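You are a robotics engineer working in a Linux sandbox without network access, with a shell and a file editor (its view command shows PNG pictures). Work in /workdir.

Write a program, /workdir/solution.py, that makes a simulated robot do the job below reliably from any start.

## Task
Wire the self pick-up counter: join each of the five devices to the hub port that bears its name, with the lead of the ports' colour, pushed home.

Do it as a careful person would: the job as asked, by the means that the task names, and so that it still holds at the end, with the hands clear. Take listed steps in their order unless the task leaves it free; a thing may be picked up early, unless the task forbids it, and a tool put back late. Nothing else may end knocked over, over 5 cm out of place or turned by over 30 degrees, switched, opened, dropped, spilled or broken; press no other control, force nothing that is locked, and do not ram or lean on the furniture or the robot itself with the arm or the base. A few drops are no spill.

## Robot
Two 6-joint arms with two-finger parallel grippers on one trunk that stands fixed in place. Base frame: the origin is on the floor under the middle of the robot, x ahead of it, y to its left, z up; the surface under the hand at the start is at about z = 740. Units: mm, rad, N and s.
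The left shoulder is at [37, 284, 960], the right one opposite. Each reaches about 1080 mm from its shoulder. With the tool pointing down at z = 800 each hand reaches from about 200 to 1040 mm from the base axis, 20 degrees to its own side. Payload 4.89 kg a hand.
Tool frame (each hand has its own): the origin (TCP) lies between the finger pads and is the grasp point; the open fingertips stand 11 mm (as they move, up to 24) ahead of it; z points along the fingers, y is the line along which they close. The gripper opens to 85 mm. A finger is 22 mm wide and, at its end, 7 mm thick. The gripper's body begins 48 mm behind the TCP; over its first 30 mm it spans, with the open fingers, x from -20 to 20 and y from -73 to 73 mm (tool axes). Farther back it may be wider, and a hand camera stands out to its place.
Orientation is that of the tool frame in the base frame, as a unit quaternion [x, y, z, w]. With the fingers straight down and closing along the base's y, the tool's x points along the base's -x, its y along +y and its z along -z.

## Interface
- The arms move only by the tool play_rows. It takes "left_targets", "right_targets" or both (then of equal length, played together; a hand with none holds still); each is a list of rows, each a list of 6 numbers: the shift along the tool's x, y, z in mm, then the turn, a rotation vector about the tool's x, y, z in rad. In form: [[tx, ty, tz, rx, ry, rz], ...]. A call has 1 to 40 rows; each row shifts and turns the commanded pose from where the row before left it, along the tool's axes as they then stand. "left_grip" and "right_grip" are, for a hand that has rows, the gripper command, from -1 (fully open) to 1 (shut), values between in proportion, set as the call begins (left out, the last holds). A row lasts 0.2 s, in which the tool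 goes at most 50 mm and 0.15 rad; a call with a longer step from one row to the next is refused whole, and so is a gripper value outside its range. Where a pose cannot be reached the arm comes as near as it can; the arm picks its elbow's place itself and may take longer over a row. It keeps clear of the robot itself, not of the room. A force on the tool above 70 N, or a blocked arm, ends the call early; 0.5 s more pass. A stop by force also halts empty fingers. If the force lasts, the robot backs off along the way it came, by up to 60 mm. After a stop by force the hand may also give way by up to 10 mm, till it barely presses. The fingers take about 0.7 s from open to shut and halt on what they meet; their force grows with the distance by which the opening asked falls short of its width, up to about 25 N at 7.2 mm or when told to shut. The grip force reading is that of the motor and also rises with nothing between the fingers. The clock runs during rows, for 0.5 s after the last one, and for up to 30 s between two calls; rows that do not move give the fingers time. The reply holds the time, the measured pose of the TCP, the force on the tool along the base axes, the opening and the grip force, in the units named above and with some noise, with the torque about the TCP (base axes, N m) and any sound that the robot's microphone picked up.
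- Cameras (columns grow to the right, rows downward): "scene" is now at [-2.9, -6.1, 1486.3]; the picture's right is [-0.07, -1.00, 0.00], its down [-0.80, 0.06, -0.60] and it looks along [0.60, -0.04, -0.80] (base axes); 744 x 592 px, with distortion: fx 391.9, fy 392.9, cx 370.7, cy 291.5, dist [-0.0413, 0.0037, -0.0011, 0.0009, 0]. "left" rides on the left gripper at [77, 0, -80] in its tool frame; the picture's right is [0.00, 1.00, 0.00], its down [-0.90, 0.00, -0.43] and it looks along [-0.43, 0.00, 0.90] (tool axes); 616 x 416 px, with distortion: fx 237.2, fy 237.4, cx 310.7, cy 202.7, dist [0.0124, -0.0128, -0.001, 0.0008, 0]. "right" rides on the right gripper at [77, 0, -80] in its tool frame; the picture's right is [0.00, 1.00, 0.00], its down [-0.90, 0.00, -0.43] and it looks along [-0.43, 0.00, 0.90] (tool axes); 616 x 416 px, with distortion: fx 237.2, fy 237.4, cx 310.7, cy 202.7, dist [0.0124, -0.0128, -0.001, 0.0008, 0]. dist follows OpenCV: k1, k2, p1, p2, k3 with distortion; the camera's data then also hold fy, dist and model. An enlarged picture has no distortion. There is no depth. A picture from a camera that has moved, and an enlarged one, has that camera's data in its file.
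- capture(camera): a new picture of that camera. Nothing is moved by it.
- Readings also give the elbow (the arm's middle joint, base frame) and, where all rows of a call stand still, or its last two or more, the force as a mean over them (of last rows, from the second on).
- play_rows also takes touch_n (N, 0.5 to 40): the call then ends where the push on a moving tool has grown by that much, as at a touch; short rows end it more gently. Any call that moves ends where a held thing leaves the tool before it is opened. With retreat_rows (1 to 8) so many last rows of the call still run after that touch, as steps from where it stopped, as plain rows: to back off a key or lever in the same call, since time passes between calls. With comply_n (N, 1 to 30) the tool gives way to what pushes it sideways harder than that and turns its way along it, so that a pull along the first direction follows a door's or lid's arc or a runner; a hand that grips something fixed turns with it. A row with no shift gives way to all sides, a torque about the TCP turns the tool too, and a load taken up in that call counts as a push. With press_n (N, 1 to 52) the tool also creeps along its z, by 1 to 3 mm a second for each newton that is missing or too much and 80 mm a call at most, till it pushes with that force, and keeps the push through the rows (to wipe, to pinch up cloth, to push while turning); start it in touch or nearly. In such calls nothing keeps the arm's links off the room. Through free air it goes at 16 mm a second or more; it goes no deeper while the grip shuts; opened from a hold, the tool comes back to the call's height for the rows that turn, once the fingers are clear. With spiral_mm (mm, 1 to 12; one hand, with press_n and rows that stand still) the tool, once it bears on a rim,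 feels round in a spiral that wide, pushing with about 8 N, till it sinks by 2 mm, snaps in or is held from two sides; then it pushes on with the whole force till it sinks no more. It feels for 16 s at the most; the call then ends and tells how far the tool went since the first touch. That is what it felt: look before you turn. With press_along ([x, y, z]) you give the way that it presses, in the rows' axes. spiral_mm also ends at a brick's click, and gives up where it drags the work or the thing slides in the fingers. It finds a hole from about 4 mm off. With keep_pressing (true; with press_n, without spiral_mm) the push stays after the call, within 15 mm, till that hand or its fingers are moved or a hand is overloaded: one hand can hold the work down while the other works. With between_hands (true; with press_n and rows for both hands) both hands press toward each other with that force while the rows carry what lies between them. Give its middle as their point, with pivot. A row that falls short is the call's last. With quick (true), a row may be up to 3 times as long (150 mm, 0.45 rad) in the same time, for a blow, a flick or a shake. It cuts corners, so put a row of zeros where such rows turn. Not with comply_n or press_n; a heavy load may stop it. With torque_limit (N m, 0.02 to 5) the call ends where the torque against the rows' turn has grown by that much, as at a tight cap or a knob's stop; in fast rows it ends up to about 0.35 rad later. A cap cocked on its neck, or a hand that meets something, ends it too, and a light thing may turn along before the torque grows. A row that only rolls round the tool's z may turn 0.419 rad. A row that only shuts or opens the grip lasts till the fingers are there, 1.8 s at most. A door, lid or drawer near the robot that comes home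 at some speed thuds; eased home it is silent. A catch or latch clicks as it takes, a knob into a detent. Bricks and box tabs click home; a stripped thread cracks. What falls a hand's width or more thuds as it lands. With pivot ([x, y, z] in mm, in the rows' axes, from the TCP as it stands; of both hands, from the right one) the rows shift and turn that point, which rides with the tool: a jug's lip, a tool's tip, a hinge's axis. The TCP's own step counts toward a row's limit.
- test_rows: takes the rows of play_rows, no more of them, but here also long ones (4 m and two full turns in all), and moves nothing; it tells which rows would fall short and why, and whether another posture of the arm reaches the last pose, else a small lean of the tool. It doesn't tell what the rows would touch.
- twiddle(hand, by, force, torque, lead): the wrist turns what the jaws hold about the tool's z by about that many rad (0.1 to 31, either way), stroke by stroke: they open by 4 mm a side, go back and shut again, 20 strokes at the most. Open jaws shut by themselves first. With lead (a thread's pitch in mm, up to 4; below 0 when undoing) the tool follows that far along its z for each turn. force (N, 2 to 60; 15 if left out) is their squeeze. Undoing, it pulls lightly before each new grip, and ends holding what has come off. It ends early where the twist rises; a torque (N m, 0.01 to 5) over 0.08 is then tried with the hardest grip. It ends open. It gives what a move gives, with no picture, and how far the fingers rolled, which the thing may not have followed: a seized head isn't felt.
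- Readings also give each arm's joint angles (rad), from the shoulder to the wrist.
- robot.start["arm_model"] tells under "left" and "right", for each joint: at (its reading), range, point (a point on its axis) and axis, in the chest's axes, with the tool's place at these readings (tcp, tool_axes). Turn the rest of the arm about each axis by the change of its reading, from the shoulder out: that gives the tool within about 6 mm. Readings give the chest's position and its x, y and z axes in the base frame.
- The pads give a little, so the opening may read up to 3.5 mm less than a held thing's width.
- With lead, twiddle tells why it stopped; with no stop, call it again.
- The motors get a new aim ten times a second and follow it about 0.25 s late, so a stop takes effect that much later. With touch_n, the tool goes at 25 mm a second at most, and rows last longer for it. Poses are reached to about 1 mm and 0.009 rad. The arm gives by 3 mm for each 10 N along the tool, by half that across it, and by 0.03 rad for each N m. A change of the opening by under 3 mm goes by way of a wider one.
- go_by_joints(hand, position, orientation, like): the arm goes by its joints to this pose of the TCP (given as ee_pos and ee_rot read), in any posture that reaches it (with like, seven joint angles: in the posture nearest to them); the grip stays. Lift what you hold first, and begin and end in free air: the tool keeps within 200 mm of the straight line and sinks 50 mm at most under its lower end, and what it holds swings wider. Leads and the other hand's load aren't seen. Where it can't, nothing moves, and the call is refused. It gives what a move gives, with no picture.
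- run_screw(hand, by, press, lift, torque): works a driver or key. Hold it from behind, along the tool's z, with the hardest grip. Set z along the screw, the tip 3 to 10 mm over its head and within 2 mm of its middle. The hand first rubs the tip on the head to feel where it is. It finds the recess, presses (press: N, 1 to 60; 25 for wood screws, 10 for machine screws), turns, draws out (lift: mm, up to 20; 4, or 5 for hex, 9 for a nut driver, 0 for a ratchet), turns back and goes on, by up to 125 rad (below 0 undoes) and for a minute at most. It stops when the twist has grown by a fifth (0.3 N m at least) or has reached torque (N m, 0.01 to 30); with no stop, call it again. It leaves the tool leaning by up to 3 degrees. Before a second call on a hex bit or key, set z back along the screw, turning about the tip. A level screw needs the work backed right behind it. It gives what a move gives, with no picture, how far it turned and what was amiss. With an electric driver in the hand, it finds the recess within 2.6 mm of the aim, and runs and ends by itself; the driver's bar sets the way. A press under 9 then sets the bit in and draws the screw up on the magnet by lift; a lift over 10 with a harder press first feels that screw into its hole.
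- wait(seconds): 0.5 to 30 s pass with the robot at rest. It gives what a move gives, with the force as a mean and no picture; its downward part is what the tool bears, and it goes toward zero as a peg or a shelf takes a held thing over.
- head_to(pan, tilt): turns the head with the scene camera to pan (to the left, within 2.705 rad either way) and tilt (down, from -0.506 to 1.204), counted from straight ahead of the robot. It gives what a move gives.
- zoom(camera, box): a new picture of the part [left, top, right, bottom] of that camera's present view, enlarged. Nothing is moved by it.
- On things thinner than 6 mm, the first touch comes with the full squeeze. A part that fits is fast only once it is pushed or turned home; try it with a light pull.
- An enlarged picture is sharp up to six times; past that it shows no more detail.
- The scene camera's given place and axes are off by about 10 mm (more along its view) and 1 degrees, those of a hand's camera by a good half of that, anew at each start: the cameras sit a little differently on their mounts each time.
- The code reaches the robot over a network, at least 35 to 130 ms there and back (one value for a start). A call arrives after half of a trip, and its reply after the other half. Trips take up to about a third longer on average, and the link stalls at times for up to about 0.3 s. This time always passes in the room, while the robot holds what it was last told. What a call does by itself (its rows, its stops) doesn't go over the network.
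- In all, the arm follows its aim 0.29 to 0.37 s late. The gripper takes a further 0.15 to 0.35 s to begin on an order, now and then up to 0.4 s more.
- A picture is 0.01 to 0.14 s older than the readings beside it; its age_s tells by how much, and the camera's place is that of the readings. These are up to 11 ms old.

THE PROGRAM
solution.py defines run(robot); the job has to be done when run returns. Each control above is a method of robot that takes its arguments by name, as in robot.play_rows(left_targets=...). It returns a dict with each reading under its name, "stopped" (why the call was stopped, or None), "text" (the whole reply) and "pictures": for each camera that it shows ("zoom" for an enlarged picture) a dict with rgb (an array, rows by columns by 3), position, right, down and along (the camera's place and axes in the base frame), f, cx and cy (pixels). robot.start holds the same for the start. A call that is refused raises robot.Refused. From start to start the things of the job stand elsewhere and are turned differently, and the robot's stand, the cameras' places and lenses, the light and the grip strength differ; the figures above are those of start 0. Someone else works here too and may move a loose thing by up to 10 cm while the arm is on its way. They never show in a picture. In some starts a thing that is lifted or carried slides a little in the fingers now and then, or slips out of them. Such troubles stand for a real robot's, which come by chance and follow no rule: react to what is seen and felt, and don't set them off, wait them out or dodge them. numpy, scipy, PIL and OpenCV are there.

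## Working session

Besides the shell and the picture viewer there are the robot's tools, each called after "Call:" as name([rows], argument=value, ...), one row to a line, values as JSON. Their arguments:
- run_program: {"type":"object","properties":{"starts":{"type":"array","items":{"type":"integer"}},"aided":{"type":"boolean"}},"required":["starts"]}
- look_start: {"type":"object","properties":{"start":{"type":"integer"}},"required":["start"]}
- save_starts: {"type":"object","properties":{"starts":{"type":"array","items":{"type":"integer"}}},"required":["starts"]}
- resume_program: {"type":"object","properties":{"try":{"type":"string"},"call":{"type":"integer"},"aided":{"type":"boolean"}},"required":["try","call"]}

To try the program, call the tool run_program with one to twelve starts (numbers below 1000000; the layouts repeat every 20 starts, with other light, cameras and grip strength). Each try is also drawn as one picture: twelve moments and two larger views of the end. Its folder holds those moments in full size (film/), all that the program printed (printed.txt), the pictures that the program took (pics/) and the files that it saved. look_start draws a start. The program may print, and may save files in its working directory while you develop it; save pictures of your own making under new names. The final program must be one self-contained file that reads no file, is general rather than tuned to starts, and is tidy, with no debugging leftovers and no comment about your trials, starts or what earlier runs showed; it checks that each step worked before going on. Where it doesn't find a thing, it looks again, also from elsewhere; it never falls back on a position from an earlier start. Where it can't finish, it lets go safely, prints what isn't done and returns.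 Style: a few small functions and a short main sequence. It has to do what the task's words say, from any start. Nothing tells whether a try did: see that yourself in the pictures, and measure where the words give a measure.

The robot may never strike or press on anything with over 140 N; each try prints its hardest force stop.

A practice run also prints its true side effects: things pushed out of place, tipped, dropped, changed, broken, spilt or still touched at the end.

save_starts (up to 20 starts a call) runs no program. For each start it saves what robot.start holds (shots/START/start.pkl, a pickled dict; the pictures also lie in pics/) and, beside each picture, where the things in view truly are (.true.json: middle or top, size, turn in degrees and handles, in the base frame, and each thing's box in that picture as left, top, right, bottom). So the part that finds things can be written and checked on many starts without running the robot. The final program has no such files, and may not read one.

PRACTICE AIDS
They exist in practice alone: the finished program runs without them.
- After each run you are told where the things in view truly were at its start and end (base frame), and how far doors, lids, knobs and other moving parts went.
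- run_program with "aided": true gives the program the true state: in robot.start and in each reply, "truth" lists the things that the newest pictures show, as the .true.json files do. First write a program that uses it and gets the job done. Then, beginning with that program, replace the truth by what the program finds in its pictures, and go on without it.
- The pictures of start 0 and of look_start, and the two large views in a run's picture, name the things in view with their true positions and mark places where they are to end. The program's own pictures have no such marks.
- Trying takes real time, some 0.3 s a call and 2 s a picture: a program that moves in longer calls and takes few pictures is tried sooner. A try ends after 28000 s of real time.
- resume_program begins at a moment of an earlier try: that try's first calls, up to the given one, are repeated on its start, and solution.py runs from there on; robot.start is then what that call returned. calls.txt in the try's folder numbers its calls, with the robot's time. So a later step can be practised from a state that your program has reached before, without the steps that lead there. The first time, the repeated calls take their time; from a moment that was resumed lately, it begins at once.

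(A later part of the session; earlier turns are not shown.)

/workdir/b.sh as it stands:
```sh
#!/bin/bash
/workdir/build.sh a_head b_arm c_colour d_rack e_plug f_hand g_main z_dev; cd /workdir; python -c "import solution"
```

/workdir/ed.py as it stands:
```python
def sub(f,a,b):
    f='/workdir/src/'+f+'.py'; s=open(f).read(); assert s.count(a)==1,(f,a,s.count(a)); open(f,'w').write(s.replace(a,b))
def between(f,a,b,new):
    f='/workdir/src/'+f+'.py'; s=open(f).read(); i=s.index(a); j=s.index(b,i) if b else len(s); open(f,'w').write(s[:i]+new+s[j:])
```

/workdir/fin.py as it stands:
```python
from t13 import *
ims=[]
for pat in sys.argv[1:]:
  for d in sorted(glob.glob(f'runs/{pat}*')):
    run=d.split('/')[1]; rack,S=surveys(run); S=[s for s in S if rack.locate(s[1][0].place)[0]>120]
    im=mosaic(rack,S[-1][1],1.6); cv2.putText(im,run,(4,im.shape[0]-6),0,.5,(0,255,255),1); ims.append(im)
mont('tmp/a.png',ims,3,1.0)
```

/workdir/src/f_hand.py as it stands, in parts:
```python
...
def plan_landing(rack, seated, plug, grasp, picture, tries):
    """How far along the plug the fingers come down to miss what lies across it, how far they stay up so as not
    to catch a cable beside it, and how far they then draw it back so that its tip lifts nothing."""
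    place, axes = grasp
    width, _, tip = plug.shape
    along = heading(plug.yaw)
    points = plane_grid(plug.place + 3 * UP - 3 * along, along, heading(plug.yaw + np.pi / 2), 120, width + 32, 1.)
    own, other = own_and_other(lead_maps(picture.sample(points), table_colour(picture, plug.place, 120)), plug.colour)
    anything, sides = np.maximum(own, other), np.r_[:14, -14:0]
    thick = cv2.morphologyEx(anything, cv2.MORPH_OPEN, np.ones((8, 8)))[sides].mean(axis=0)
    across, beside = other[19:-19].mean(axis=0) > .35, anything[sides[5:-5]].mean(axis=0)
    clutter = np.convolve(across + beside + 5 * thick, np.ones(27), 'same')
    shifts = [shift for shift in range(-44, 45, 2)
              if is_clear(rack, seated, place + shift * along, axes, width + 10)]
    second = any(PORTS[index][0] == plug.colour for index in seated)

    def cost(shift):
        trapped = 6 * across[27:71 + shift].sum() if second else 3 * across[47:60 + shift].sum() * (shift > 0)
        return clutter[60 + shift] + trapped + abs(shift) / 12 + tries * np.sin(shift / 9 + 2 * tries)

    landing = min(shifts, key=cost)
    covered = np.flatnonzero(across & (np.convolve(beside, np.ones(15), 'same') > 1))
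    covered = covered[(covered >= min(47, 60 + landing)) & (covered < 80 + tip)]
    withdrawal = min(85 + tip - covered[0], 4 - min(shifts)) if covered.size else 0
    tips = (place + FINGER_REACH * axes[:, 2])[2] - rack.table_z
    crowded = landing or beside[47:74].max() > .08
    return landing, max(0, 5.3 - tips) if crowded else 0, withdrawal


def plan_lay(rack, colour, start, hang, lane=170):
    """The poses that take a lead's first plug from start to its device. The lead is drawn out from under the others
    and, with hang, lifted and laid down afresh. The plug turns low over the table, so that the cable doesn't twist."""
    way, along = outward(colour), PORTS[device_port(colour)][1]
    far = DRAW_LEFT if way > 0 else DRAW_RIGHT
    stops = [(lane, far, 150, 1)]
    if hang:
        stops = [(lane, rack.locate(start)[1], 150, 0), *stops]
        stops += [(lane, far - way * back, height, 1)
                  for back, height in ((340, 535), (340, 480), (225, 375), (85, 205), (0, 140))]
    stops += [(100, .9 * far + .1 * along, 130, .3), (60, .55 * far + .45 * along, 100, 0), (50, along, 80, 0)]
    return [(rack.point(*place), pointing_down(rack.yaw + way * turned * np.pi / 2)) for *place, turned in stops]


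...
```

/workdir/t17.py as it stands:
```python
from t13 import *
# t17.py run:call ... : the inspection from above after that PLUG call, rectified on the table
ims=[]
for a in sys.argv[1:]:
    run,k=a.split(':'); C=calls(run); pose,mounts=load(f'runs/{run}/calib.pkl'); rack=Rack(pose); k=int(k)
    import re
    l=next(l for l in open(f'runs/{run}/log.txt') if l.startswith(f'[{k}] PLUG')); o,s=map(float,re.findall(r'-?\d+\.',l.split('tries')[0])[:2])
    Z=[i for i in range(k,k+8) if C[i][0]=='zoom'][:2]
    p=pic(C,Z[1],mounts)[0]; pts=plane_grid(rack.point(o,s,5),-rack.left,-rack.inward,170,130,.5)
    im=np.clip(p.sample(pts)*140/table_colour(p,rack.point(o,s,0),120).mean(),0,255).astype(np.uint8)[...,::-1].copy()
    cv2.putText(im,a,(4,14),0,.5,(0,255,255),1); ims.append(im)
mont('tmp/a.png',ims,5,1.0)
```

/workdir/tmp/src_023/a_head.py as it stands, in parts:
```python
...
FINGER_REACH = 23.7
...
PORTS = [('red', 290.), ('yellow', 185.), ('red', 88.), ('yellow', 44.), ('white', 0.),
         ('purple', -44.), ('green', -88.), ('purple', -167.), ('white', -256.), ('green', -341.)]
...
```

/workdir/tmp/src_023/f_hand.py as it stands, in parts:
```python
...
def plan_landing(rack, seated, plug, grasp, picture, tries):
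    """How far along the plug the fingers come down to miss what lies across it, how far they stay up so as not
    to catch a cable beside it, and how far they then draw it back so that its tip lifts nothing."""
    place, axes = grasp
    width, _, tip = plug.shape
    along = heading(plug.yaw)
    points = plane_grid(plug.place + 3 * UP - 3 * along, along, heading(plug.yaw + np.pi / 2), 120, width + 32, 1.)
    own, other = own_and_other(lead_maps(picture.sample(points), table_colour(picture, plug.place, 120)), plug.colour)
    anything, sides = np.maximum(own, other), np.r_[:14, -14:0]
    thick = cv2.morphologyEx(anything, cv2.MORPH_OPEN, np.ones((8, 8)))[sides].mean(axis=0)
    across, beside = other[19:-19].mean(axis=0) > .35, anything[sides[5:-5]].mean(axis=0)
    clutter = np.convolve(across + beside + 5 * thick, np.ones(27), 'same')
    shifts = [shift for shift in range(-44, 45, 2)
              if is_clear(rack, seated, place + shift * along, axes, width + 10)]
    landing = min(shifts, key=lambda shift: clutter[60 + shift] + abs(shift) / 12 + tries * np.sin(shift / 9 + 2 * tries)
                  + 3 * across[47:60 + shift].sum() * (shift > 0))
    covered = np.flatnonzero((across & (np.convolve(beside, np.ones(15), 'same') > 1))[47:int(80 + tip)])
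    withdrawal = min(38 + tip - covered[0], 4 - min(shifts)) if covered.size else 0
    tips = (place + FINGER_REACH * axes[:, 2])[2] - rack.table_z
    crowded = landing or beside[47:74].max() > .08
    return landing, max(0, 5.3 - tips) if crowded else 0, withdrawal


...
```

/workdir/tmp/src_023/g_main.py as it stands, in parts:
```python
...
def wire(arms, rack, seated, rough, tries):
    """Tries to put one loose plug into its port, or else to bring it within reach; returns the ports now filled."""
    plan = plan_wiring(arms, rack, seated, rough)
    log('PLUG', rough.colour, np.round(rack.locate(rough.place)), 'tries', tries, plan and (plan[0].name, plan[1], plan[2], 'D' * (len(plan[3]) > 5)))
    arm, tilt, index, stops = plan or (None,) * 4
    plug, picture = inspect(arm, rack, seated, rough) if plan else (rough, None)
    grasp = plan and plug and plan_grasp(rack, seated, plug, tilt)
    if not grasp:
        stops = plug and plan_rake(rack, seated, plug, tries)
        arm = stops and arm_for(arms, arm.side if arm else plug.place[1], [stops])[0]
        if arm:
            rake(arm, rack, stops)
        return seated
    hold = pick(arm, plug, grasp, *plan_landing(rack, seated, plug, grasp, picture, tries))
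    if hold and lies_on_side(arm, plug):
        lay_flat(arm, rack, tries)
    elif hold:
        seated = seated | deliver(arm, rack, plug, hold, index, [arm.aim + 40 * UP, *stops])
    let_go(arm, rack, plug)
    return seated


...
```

```bash
cd /workdir && python lg.py 024 | sed 's/ | err [^|]*//' | cut -c1-330; python fin.py 024
```

```text
== 024_start1 good 17 35 [0.2 0.32 0.65] [31]y [53]yP 
[73] red [44. 252.] t0 None

[83] red [46. 252.] t1 ('left', 0.0, 0, '') | fit [45.7 252.] z6.3 ypr [92. -0. 1.] d0.02/0.007

[96] red [46. 252.] t2 ('left', 0.0, 0, '') | fit [46. 252.1] z6.5 ypr [92. -0. 1.] d0.03/0.009
[107]rR [120]rPD [145]rP [167]p [188]pP [210]g 
[231] green [168. 7.] t0 ('left', 0.0, 6, '') | fit [169. 6.9] z5.0 ypr [87. -0. -3.] d0.10/0.006| down -30 3.4 W48 [0.4 0.1 0.2] [-0. 0. -1.] | ploughed [0.4 0.2 0.6] | grip 0.0 0.0

[250] green [165. 40.] t1 ('left', 0.0, 6, '') | fit [165.2 39.9] z5.1 ypr [80. -1. 87.] d0.14/0.005| down -30 3.4 W48 [1.3 -0.6 0.9] [-0. -0. 0.] | ploughed [1.4 0.9 -0.5] | STOP stopped in row 3 (left hand): the held thing left the tool | grip 0.0 0.0

[269] green [142. 69.] t2 ('left', 0.0, 6, '') | fit [142.5 70.] z5.7 ypr [71. -0. -3.] d0.09/0.006| down -44 3.1 W48 [-0.2 -0.3 -0.7] [-0. 0. -0.] | ploughed [0.5 -1.1 -0.4] | grip 5.5 5.5

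[288] hang 9 right | took 11.1 | play_rows ['heard: pop'] | push [0.9 -0. -0.8] SNAP
[308]gP [331]w [352]w 
 GAPS [0. 0. -0.8 -0.4 -0.4 0. -0.4 -0.4 -0.4 0.]

== 024_start14 good 15 35 [0.27 0.37 2.03] [31]y [53]y [74]rR [92]r 
[114] red [109. 108.] t0 ('left', 0.0, 2, '') | fit [109.9 109.8] z6.1 ypr [-74. 1. 2.] d0.07/0.003| down -44 3.1 [0.2 -0.7 5.4] [-0. -1. 2.]

[129] red [111. 110.] t1 ('left', 0.0, 2, '') | fit [109.5 109.9] z6.0 ypr [-74. 1. 3.] d0.06/0.003| down -44 3.3 [0.8 -0.6 5.2] [0. 1. 0.]

[144] red [111. 110.] t2 ('left', 0.0, 2, '') | fit [110. 109.6] z6.9 ypr [-74. 1. 3.] d0.09/0.004| down -44 2.4 [0.7 -0.5 5.1] [-0. -0. 1.]

[159] hang 0 left | took 12.0 | play_rows ['heard: pop'] | push [0.2 0.1 0.3] SNAP

[179] red [151. 133.] t0 ('left', 0.0, 2, '') | fit [149.6 132.4] z7.6 ypr [-86. 3. -3.] d0.06/0.033| down -26 1.5 W17 [0.8 -0.2 -0.5] [0. 0. 1.] | ploughed [0.5 -0.1 1.7] | STOP stopped in row 1 (left hand): the force on the tool passed its limit at 70 N (the readings are from after the stop) | grip 11.8 13.1
[198]rP [220]p [241]p [262]g [283]gP [305]w [326]w 
 GAPS [0.4 0.8 0.4 0.4 1.6 0. -0.4 -0.4 0. -1.2]

== 024_start15 good 19 39 [0.22 0.39 0.59] [32]y [54]y [75]r 
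[97] red [80. 115.] t0 ('left', 0.0, 2, '') | fit [79. 114.5] z7.8 ypr [-86. -0. 3.] d0.04/0.005| down -6 1.6 W13 [-0.3 -1.5 0.2] [-1. -0. -1.] | ploughed [-0.3 -0.5 0.6] | grip 12.1 12.1 | push [-7.3 -0. 1.4] | spiral [1. 0.5 3.] SNAP
[121]g 
[142] green [122. -4.] t0 ('left', 0.0, 6, '') | fit [120.7 -6.] z5.4 ypr [86. -0. 3.] d0.10/0.007| down 0 0 [-1.7 1. -0.1] [-0. -0. 0.] | grip 11.3 10.7 | push [-11.6 -0. -0.4] | spiral [0.1 0.1 0.6] SNAP
[165]p [186]p [207]w [228]w 
 GAPS [0. 0.8 0.4 0.8 1.2 -0.4 -0.4 -0.4 -0.4 -1.2]

== 024_start17 good 16 34 [0.3 0.55 0.88] [31]y [53]yP [75]r [97]r [118]g [139]g [160]p [181]p [202]w [223]w 
 GAPS [0. 0.4 -0.4 0. 0. -0.4 -0.8 -0.4 -0.4 -0.8]

== 024_start18 good 18 38 [0.2 0.37 0.44] [31]y 
[53] yellow [158. 122.] t0 ('left', 0.0, 3, '') | fit [158.8 121.7] z6.7 ypr [-47. -1. -3.] d0.06/0.003| down -30 3.1 [0.4 0. 0.7] [-0. 0. 0.] | ploughed [0.6 -0.4 0.8] | STOP stopped in row 4 (left hand): the held thing left the tool | grip 0.0 0.0

[72] yellow [142. 106.] t1 ('left', 0.0, 3, '') | fit [141.5 105.5] z5.5 ypr [-37. -1. 71.] d0.04/0.003| down -28 3.3 [-0. -0.8 -0.7] [-0. -1. -0.] | ploughed [-0.6 -0.6 -0.3] | STOP stopped in row 4 (left hand): the held thing left the tool | grip 0.0 0.0

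[91] yellow [122. 91.] t2 ('left', 0.0, 3, '') | fit [123.2 89.7] z6.4 ypr [-32. -0. -4.] d0.03/0.004| down -44 3.4 [0.6 -0.3 0.9] [0. 0. -0.] | ploughed [0.8 1.3 0.3] | STOP stopped in row 4 (left hand): the held thing left the tool | grip 0.3 0.3

[110] hang 1 left | took 15.4 | play_rows ['heard: pop'] | push [0.4 0.2 0.1] SNAP
[130]y [151]r [173]rP [195]p [217]pP [239]g 
[260] green [122. -10.] t0 ('left', 0.0, 6, '') | fit [123.7 -10.1] z5.5 ypr [74. -0. 2.] d0.14/0.004| down -44 3.3 W48 [1.1 0.5 2.1] [-0. 0. -0.] | ploughed [0.1 1.2 -0.3] | grip 1.2 1.2
[279]gP [301]w [322]w 
 GAPS [-0.8 -0.8 -1.2 -0.8 0. 0. -0.4 -0.4 0. -0.8]

== 024_start19 good 17 34 [0.24 0.59 0.84] [31]y 
[53] yellow [100. 128.] t0 ('left', 0.0, 3, '') | fit [99.6 128.] z6.2 ypr [-53. -1. -3.] d0.03/0.003| down -44 3.4 W20 [-0.2 0.1 4.1] [1. -1. 0.]
[68]yP [90]r [112]r [133]pP [155]p [176]w [198]wP [220]g [241]g 
 GAPS [0.4 0.4 -0.4 -0.4 -0.4 0.8 0.4 0.4 0. -0.8]

== 024_start6 good 20 40 [0.24 0.39 0.54] [31]y [53]y [74]r [96]r [117]p [139]p [160]wP 
[182] white [232. -4.] t0 ('right', 0.0, 4, '') | fit [231.4 -4.2] z6.8 ypr [99. 2. 1.] d0.12/0.044| down 30 1.4 [0.6 -0.5 0.4] [0. -0. 0.] | ploughed [0.7 0.4 -0.4] | grip 13.9 13.9 | push [-5.6 0.1 -1.5] | spiral [2.4 0.2 2.2] SNAP
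[206]g 
[227] green [174. 8.] t0 ('right', 0.0, 6, '') | fit [173. 7.1] z6.7 ypr [85. 3. -4.] d0.16/0.005| down -30 2.0 W48 [0.3 0.4 -0.] [1. -1. 1.] | ploughed [0.5 -0.6 0.3] | grip 0.0 0.0
[246]gP 
 GAPS [-1.2 -0.8 -0.8 -0.8 -0.4 -0.4 -0.4 -0.4 0. -0.4]

== 024_start9 good 19 38 [0.22 0.43 1.1] [31]y [53]yP [75]r [97]rP [119]p [140]p [161]w [182]w [203]g 
[224] green [181. 46.] t0 ('left', 0.0, 6, '') | fit [180.5 44.9] z6.7 ypr [81. -1. -3.] d0.13/0.006| down -30 2.2 W48 [0.8 -1.1 0.8] [-0. 0. -0.] | ploughed [0. -0. 0.1] | grip 0.2 0.2

[243] green [174. 77.] t1 ('left', 0.0, 6, '') | fit [173.9 76.] z5.4 ypr [76. -1. -3.] d0.14/0.005| down -34 3.4 W48 [0.5 -0.4 0.3] [0. -0. -0.] | ploughed [0.3 -0.7 0.5] | STOP stopped in row 5 (left hand): the held thing left the tool | grip 0.0 0.0
[262]gP 
 GAPS [-0.8 -0.4 -0.8 -0.4 -0.8 0. -0.4 0. 0. -0.8]
```

View /workdir/tmp/a.png

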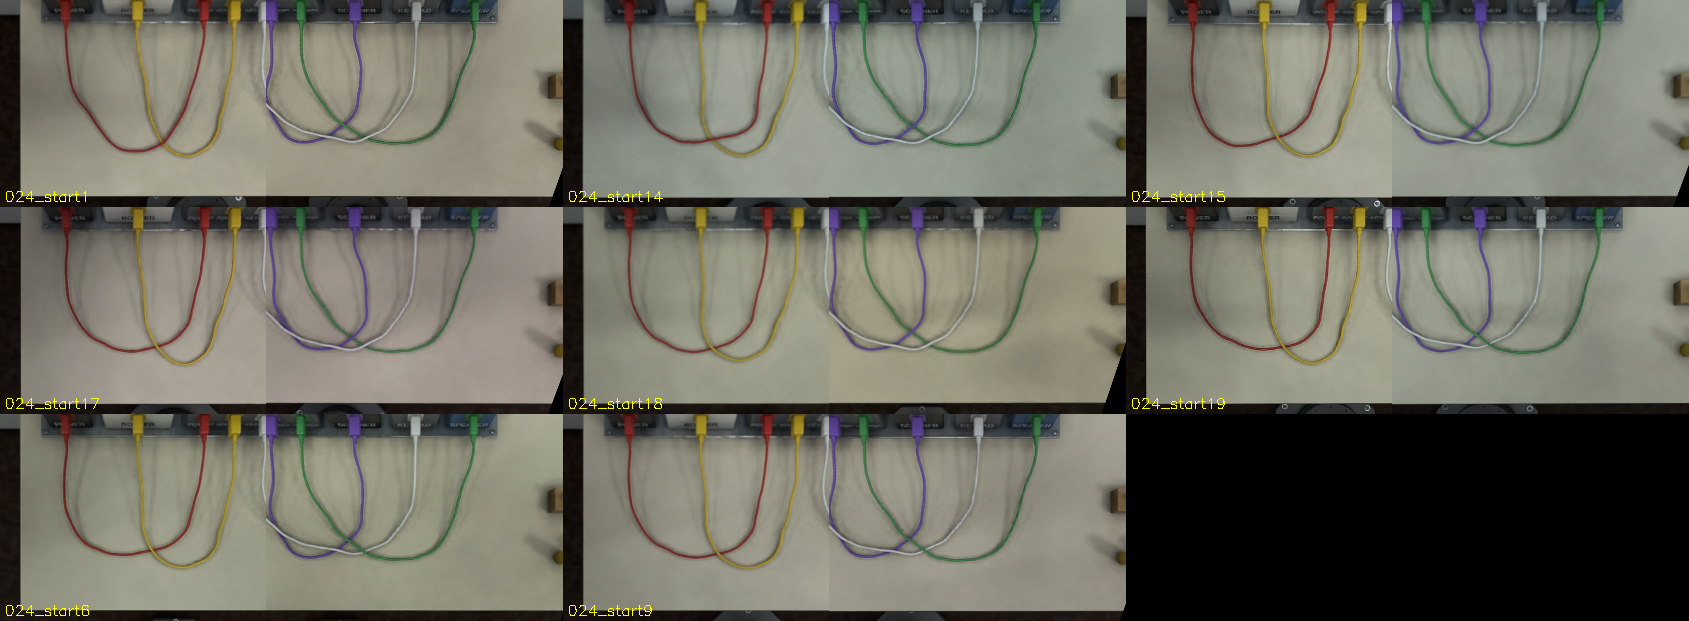

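```bash
cd /workdir && python t17.py 024_start14:114 024_start14:179 024_start14:198 024_start18:53 024_start18:72 024_start18:91 024_start18:260 024_start18:279 024_start19:53 024_start19:68 024_start1:231 024_start1:250 024_start1:269 024_start9:224 024_start9:243 024_start9:262 024_start6:182 024_start6:227 024_start6:246 024_start15:97
```

```text
(no output)
```

View /workdir/tmp/a.png

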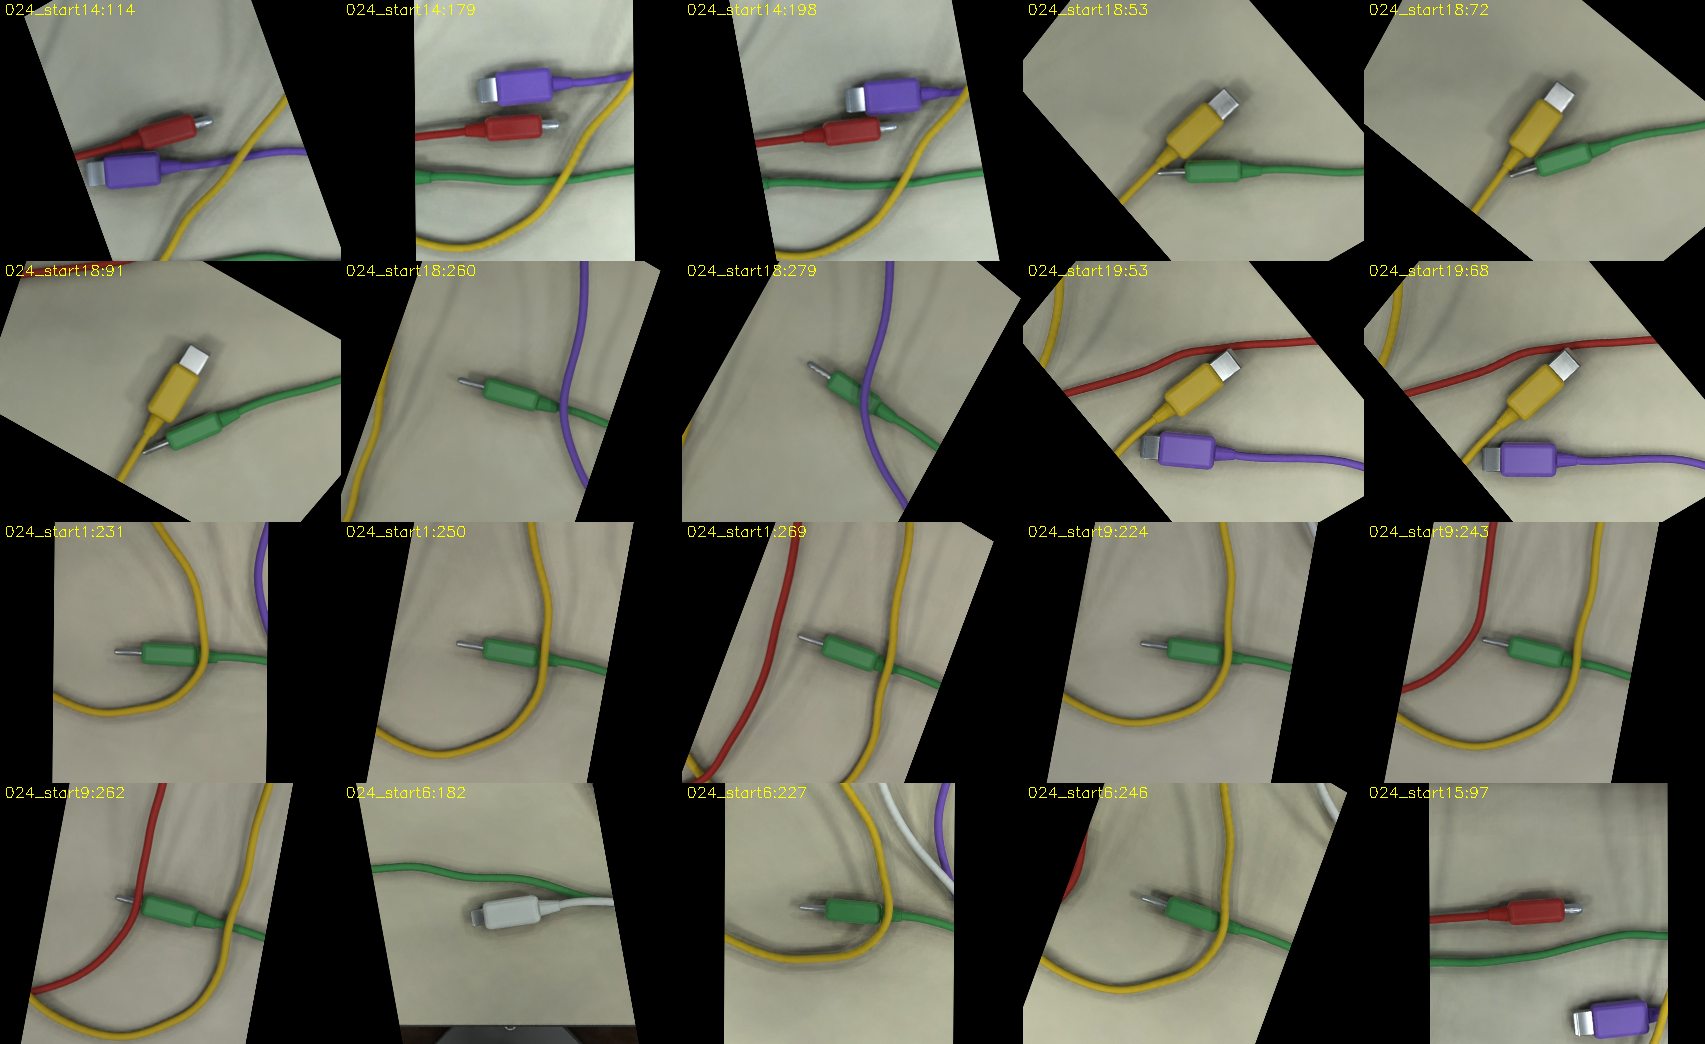

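```bash
cd /workdir && cp tmp/src_023/f_hand.py src/f_hand.py && python - <<'E'
from ed import *
between('f_hand','''    landing = min(shifts, key=lambda''','''    tips = (place + FINGER_REACH''','''    crossed = across & (np.convolve(beside, np.ones(15), 'same') > 1)
    second = any(PORTS[index][0] == plug.colour for index in seated)

    def cost(shift):
        trapped = 3 * across[47:60 + shift].sum() * (shift > 0) + 6 * second * crossed[27:min(71 + shift, 60)].sum()
        return clutter[60 + shift] + trapped + abs(shift) / 12 + tries * np.sin(shift / 9 + 2 * tries)

    landing = min(shifts, key=cost)
    covered = np.flatnonzero(crossed[:int(80 + tip)] & (np.arange(80 + tip) >= min(47, 60 + landing)))
    withdrawal = min(85 + tip - covered[0], 4 - min(shifts)) if covered.size else 0
''')
sub('f_hand','''    stops = [(lane, far, 150, 1)]
''','''    stops = [(lane, far, height, 1) for height in ((150, 230, 150) if colour == 'green' else (150,))]
''')
sub('g_main',"'D' * (len(plan[3]) > 5)","'D' * (len(plan[3]) > 7)")
E
./b.sh
```

```text
(no output)
```

Call:
run_program(starts=[9,14,1,18,6,15], aided=true)

```text
start 9: the program ran to its end; ended at 483 s after 250 calls; force stops 0; side effects: none; picture: runs/025_start9/film.png
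truly, at the start (base frame, mm): red lead middle [555.0, 50.0, 743.0]; red plug middle [524.0, 299.0, 746.0], turned 7.0 degrees; red plug middle [588.0, -200.0, 746.0], turned -173.0 degrees; purple lead middle [494.0, -122.0, 742.0]; purple plug middle [519.0, 109.0, 745.0], turned -6.0 degrees; purple plug middle [470.0, -352.0, 745.0], turned 174.0 degrees; yellow lead middle [459.0, 97.0, 743.0]; yellow plug middle [432.0, 339.0, 746.0], turned 6.0 degrees; yellow plug middle [481.0, -145.0, 746.0], turned -174.0 degrees; green lead middle [412.0, -57.0, 742.0]; green plug middle [434.0, 199.0, 745.0], turned 10.0 degrees; green plug middle [389.0, -314.0, 745.0], turned -179.0 degrees; white lead middle [403.0, 8.0, 743.0]; white plug middle [378.0, 266.0, 745.0], turned 6.0 degrees; white plug middle [452.0, -248.0, 745.0], turned -172.0 degrees; battery middle [511.0, -467.0, 767.0], turned -90.0 degrees
truly, at the end (base frame, mm): red lead middle [489.0, 218.0, 755.0]; red plug middle [612.0, 315.0, 775.0], turned -90.0 degrees; red plug middle [612.0, 113.0, 775.0], turned -90.0 degrees; purple lead middle [494.0, -79.0, 756.0]; purple plug middle [612.0, -19.0, 775.0], turned -90.0 degrees; purple plug middle [611.0, -142.0, 775.0], turned -90.0 degrees; yellow lead middle [486.0, 139.0, 756.0]; yellow plug middle [614.0, 210.0, 775.0], turned -90.0 degrees; yellow plug middle [613.0, 69.0, 774.0], turned -90.0 degrees; green lead middle [486.0, -193.0, 756.0]; green plug middle [614.0, -63.0, 775.0], turned -90.0 degrees; green plug middle [614.0, -316.0, 775.0], turned -90.0 degrees; white lead middle [489.0, -109.0, 756.0]; white plug middle [610.0, 25.0, 775.0], turned -90.0 degrees; white plug middle [610.0, -231.0, 775.0], turned -90.0 degrees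; tag barrel middle [421.0, -623.0, 772.0], turned -90.0 degrees
All five leads are plugged in.

start 14: the program ran to its end; ended at 522 s after 262 calls; force stops 0; side effects: none; picture: runs/025_start14/film.png
truly, at the start (base frame, mm): red lead middle [516.0, 143.0, 743.0]; red plug middle [537.0, 394.0, 746.0], turned -5.0 degrees; red plug middle [496.0, -108.0, 746.0], turned 175.0 degrees; purple lead middle [473.0, 21.0, 743.0]; purple plug middle [451.0, 252.0, 747.0], turned 5.0 degrees; purple plug middle [499.0, -209.0, 745.0], turned -174.0 degrees; yellow lead middle [438.0, 215.0, 743.0]; yellow plug middle [476.0, 455.0, 746.0], turned -9.0 degrees; yellow plug middle [403.0, -26.0, 746.0], turned 177.0 degrees; green lead middle [380.0, 63.0, 742.0]; green plug middle [397.0, 325.0, 745.0], turned -3.0 degrees; green plug middle [361.0, -198.0, 745.0], turned 178.0 degrees; white lead middle [358.0, 102.0, 743.0]; white plug middle [321.0, 359.0, 745.0], turned 10.0 degrees; white plug middle [419.0, -150.0, 745.0], turned -167.0 degrees; battery middle [461.0, -367.0, 767.0], turned -90.0 degrees
truly, at the end (base frame, mm): red lead middle [438.0, 320.0, 755.0]; red plug middle [562.0, 415.0, 775.0], turned -90.0 degrees; red plug middle [562.0, 213.0, 775.0], turned -90.0 degrees; purple lead middle [444.0, 11.0, 756.0]; purple plug middle [562.0, 81.0, 775.0], turned -90.0 degrees; purple plug middle [561.0, -42.0, 775.0], turned -90.0 degrees; yellow lead middle [436.0, 240.0, 756.0]; yellow plug middle [563.0, 310.0, 774.0], turned -90.0 degrees; yellow plug middle [563.0, 169.0, 775.0], turned -90.0 degrees; green lead middle [436.0, -93.0, 755.0]; green plug middle [564.0, 37.0, 774.0], turned -90.0 degrees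; green plug middle [564.0, -216.0, 775.0], turned -90.0 degrees; white lead middle [439.0, -9.0, 756.0]; white plug middle [560.0, 125.0, 775.0], turned -90.0 degrees; white plug middle [560.0, -131.0, 775.0], turned -90.0 degrees; battery middle [461.0, -523.0, 767.0], turned -90.0 degrees
All five leads are plugged in.

start 1: the program ran to its end; ended at 504 s after 252 calls; force stops 0; side effects: none; picture: runs/025_start1/film.png
truly, at the start (base frame, mm): red lead middle [489.0, 75.0, 743.0]; red plug middle [480.0, 327.0, 746.0], turned 1.0 degrees; red plug middle [501.0, -177.0, 746.0], turned 178.0 degrees; purple lead middle [443.0, -72.0, 742.0]; purple plug middle [431.0, 160.0, 745.0], turned 4.0 degrees; purple plug middle [457.0, -303.0, 745.0], turned -177.0 degrees; yellow lead middle [451.0, 135.0, 743.0]; yellow plug middle [419.0, 376.0, 746.0], turned 7.0 degrees; yellow plug middle [467.0, -107.0, 746.0], turned 179.0 degrees; green lead middle [352.0, 66.0, 742.0]; green plug middle [331.0, 329.0, 745.0], turned 4.0 degrees; green plug middle [371.0, -197.0, 745.0], turned -176.0 degrees; white lead middle [273.0, -25.0, 742.0]; white plug middle [277.0, 235.0, 745.0], turned -1.0 degrees; white plug middle [271.0, -285.0, 745.0], turned 179.0 degrees
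truly, at the end (base frame, mm): red lead middle [389.0, 268.0, 755.0]; red plug middle [512.0, 365.0, 776.0], turned -90.0 degrees; red plug middle [512.0, 163.0, 775.0], turned -90.0 degrees; purple lead middle [393.0, -27.0, 757.0]; purple plug middle [511.0, 31.0, 775.0], turned -90.0 degrees; purple plug middle [511.0, -92.0, 775.0], turned -90.0 degrees; yellow lead middle [386.0, 190.0, 756.0]; yellow plug middle [513.0, 260.0, 775.0], turned -90.0 degrees; yellow plug middle [513.0, 119.0, 775.0], turned -90.0 degrees; green lead middle [387.0, -143.0, 754.0]; green plug middle [514.0, -13.0, 775.0], turned -90.0 degrees; green plug middle [514.0, -266.0, 775.0], turned -90.0 degrees; white lead middle [388.0, -56.0, 757.0]; white plug middle [510.0, 75.0, 775.0], turned -90.0 degrees; white plug middle [510.0, -181.0, 774.0], turned -90.0 degrees; battery middle [411.0, -573.0, 767.0], turned -90.0 degrees
All five leads are plugged in.

start 18: the program ran to its end; ended at 2442 s after 1265 calls; force stops 1, the hardest at 92 N; side effects: none; picture: runs/025_start18/film.png
truly, at the start (base frame, mm): red lead middle [608.0, 121.0, 743.0]; red plug middle [628.0, 370.0, 746.0], turned -6.0 degrees; red plug middle [592.0, -128.0, 746.0], turned 179.0 degrees; purple lead middle [608.0, 8.0, 742.0]; purple plug middle [642.0, 234.0, 745.0], turned -2.0 degrees; purple plug middle [548.0, -212.0, 745.0], turned 170.0 degrees; yellow lead middle [516.0, 148.0, 743.0]; yellow plug middle [515.0, 392.0, 746.0], turned 0.0 degrees; yellow plug middle [514.0, -95.0, 746.0], turned 180.0 degrees; green lead middle [503.0, -75.0, 742.0]; green plug middle [497.0, 190.0, 745.0], turned 1.0 degrees; green plug middle [507.0, -338.0, 745.0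], turned -179.0 degrees; white lead middle [424.0, 81.0, 742.0]; white plug middle [417.0, 341.0, 745.0], turned 2.0 degrees; white plug middle [433.0, -179.0, 745.0], turned -178.0 degrees; battery middle [561.0, -417.0, 767.0], turned -90.0 degrees
truly, at the end (base frame, mm): red lead middle [554.0, 283.0, 760.0]; red plug middle [662.0, 163.0, 775.0], turned -90.0 degrees; red plug middle [662.0, 365.0, 775.0], turned -90.0 degrees; purple lead middle [543.0, -31.0, 757.0]; purple plug middle [661.0, 31.0, 775.0], turned -90.0 degrees; purple plug middle [661.0, -92.0, 775.0], turned -90.0 degrees; yellow lead middle [550.0, 301.0, 764.0]; yellow plug middle [664.0, 260.0, 775.0], turned -90.0 degrees; yellow plug middle [544.0, 373.0, 750.0], turned 31.0 degrees; green lead middle [529.0, -37.0, 742.0]; green plug middle [516.0, 225.0, 745.0], turned 9.0 degrees; green plug middle [508.0, -299.0, 745.0], turned 175.0 degrees; white lead middle [415.0, 81.0, 742.0]; white plug middle [412.0, 341.0, 745.0], turned -7.0 degrees; white plug middle [433.0, -179.0, 745.0], turned -178.0 degrees; tag barrel middle [471.0, -573.0, 772.0], turned -90.0 degrees
Not plugged home: yellow (port 4 from the left), white (port 5 from the left), green (port 7 from the left), white (port 9 from the left), green (port 10 from the left)

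start 6: the program ran to its end; ended at 508 s after 252 calls; force stops 0; side effects: none; picture: runs/025_start6/film.png
truly, at the start (base frame, mm): red lead middle [599.0, 47.0, 743.0]; red plug middle [576.0, 296.0, 746.0], turned 3.0 degrees; red plug middle [592.0, -203.0, 746.0], turned 172.0 degrees; purple lead middle [633.0, -129.0, 742.0]; purple plug middle [638.0, 103.0, 745.0], turned -1.0 degrees; purple plug middle [629.0, -360.0, 745.0], turned 179.0 degrees; yellow lead middle [559.0, -35.0, 743.0]; yellow plug middle [514.0, 203.0, 746.0], turned 17.0 degrees; yellow plug middle [581.0, -277.0, 746.0], turned -178.0 degrees; green lead middle [445.0, -99.0, 742.0]; green plug middle [475.0, 163.0, 745.0], turned -7.0 degrees; green plug middle [415.0, -361.0, 745.0], turned 173.0 degrees; white lead middle [433.0, 10.0, 742.0]; white plug middle [449.0, 270.0, 745.0], turned -3.0 degrees; white plug middle [419.0, -250.0, 745.0], turned 177.0 degrees; battery middle [561.0, -517.0, 767.0], turned -90.0 degrees
truly, at the end (base frame, mm): red lead middle [539.0, 171.0, 755.0]; red plug middle [662.0, 265.0, 775.0], turned -90.0 degrees; red plug middle [662.0, 63.0, 775.0], turned -90.0 degrees; purple lead middle [544.0, -130.0, 756.0]; purple plug middle [661.0, -69.0, 775.0], turned -90.0 degrees; purple plug middle [662.0, -192.0, 775.0], turned -90.0 degrees; yellow lead middle [537.0, 92.0, 756.0]; yellow plug middle [663.0, 160.0, 775.0], turned -90.0 degrees; yellow plug middle [664.0, 19.0, 775.0], turned -90.0 degrees; green lead middle [536.0, -243.0, 756.0]; green plug middle [664.0, -113.0, 775.0], turned -90.0 degrees; green plug middle [664.0, -366.0, 775.0], turned -90.0 degrees; white lead middle [539.0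, -157.0, 756.0]; white plug middle [660.0, -25.0, 775.0], turned -90.0 degrees; white plug middle [660.0, -281.0, 775.0], turned -90.0 degrees; tag barrel middle [471.0, -621.0, 772.0], turned -90.0 degrees
All five leads are plugged in.

start 15: the program ran to its end; ended at 521 s after 252 calls; force stops 0; side effects: none; picture: runs/025_start15/film.png
truly, at the start (base frame, mm): red lead middle [456.0, 149.0, 743.0]; red plug middle [437.0, 400.0, 746.0], turned 5.0 degrees; red plug middle [478.0, -102.0, 746.0], turned -175.0 degrees; purple lead middle [417.0, -34.0, 742.0]; purple plug middle [394.0, 197.0, 745.0], turned 6.0 degrees; purple plug middle [442.0, -263.0, 745.0], turned -174.0 degrees; yellow lead middle [352.0, 161.0, 743.0]; yellow plug middle [329.0, 403.0, 746.0], turned 5.0 degrees; yellow plug middle [373.0, -82.0, 746.0], turned -175.0 degrees; green lead middle [440.0, 70.0, 742.0]; green plug middle [418.0, 334.0, 745.0], turned 5.0 degrees; green plug middle [461.0, -192.0, 745.0], turned -175.0 degrees; white lead middle [274.0, 123.0, 742.0]; white plug middle [281.0, 383.0, 745.0], turned -1.0 degrees; white plug middle [268.0, -137.0, 745.0], turned 179.0 degrees; battery middle [411.0, -367.0, 767.0], turned -90.0 degrees
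truly, at the end (base frame, mm): red lead middle [388.0, 322.0, 754.0]; red plug middle [512.0, 415.0, 775.0], turned -90.0 degrees; red plug middle [512.0, 213.0, 775.0], turned -90.0 degrees; purple lead middle [394.0, 3.0, 758.0]; purple plug middle [511.0, 81.0, 775.0], turned -90.0 degrees; purple plug middle [511.0, -42.0, 775.0], turned -90.0 degrees; yellow lead middle [386.0, 240.0, 757.0]; yellow plug middle [513.0, 310.0, 775.0], turned -90.0 degrees; yellow plug middle [513.0, 169.0, 775.0], turned -90.0 degrees; green lead middle [387.0, -87.0, 754.0]; green plug middle [514.0, 37.0, 775.0], turned -90.0 degrees; green plug middle [514.0, -216.0, 775.0], turned -90.0 degrees; white lead middle [389.0, 2.0, 757.0]; white plug middle [510.0, 125.0, 775.0], turned -90.0 degrees; white plug middle [510.0, -131.0, 775.0], turned -90.0 degrees; battery middle [411.0, -523.0, 767.0], turned -90.0 degrees
All five leads are plugged in.
```

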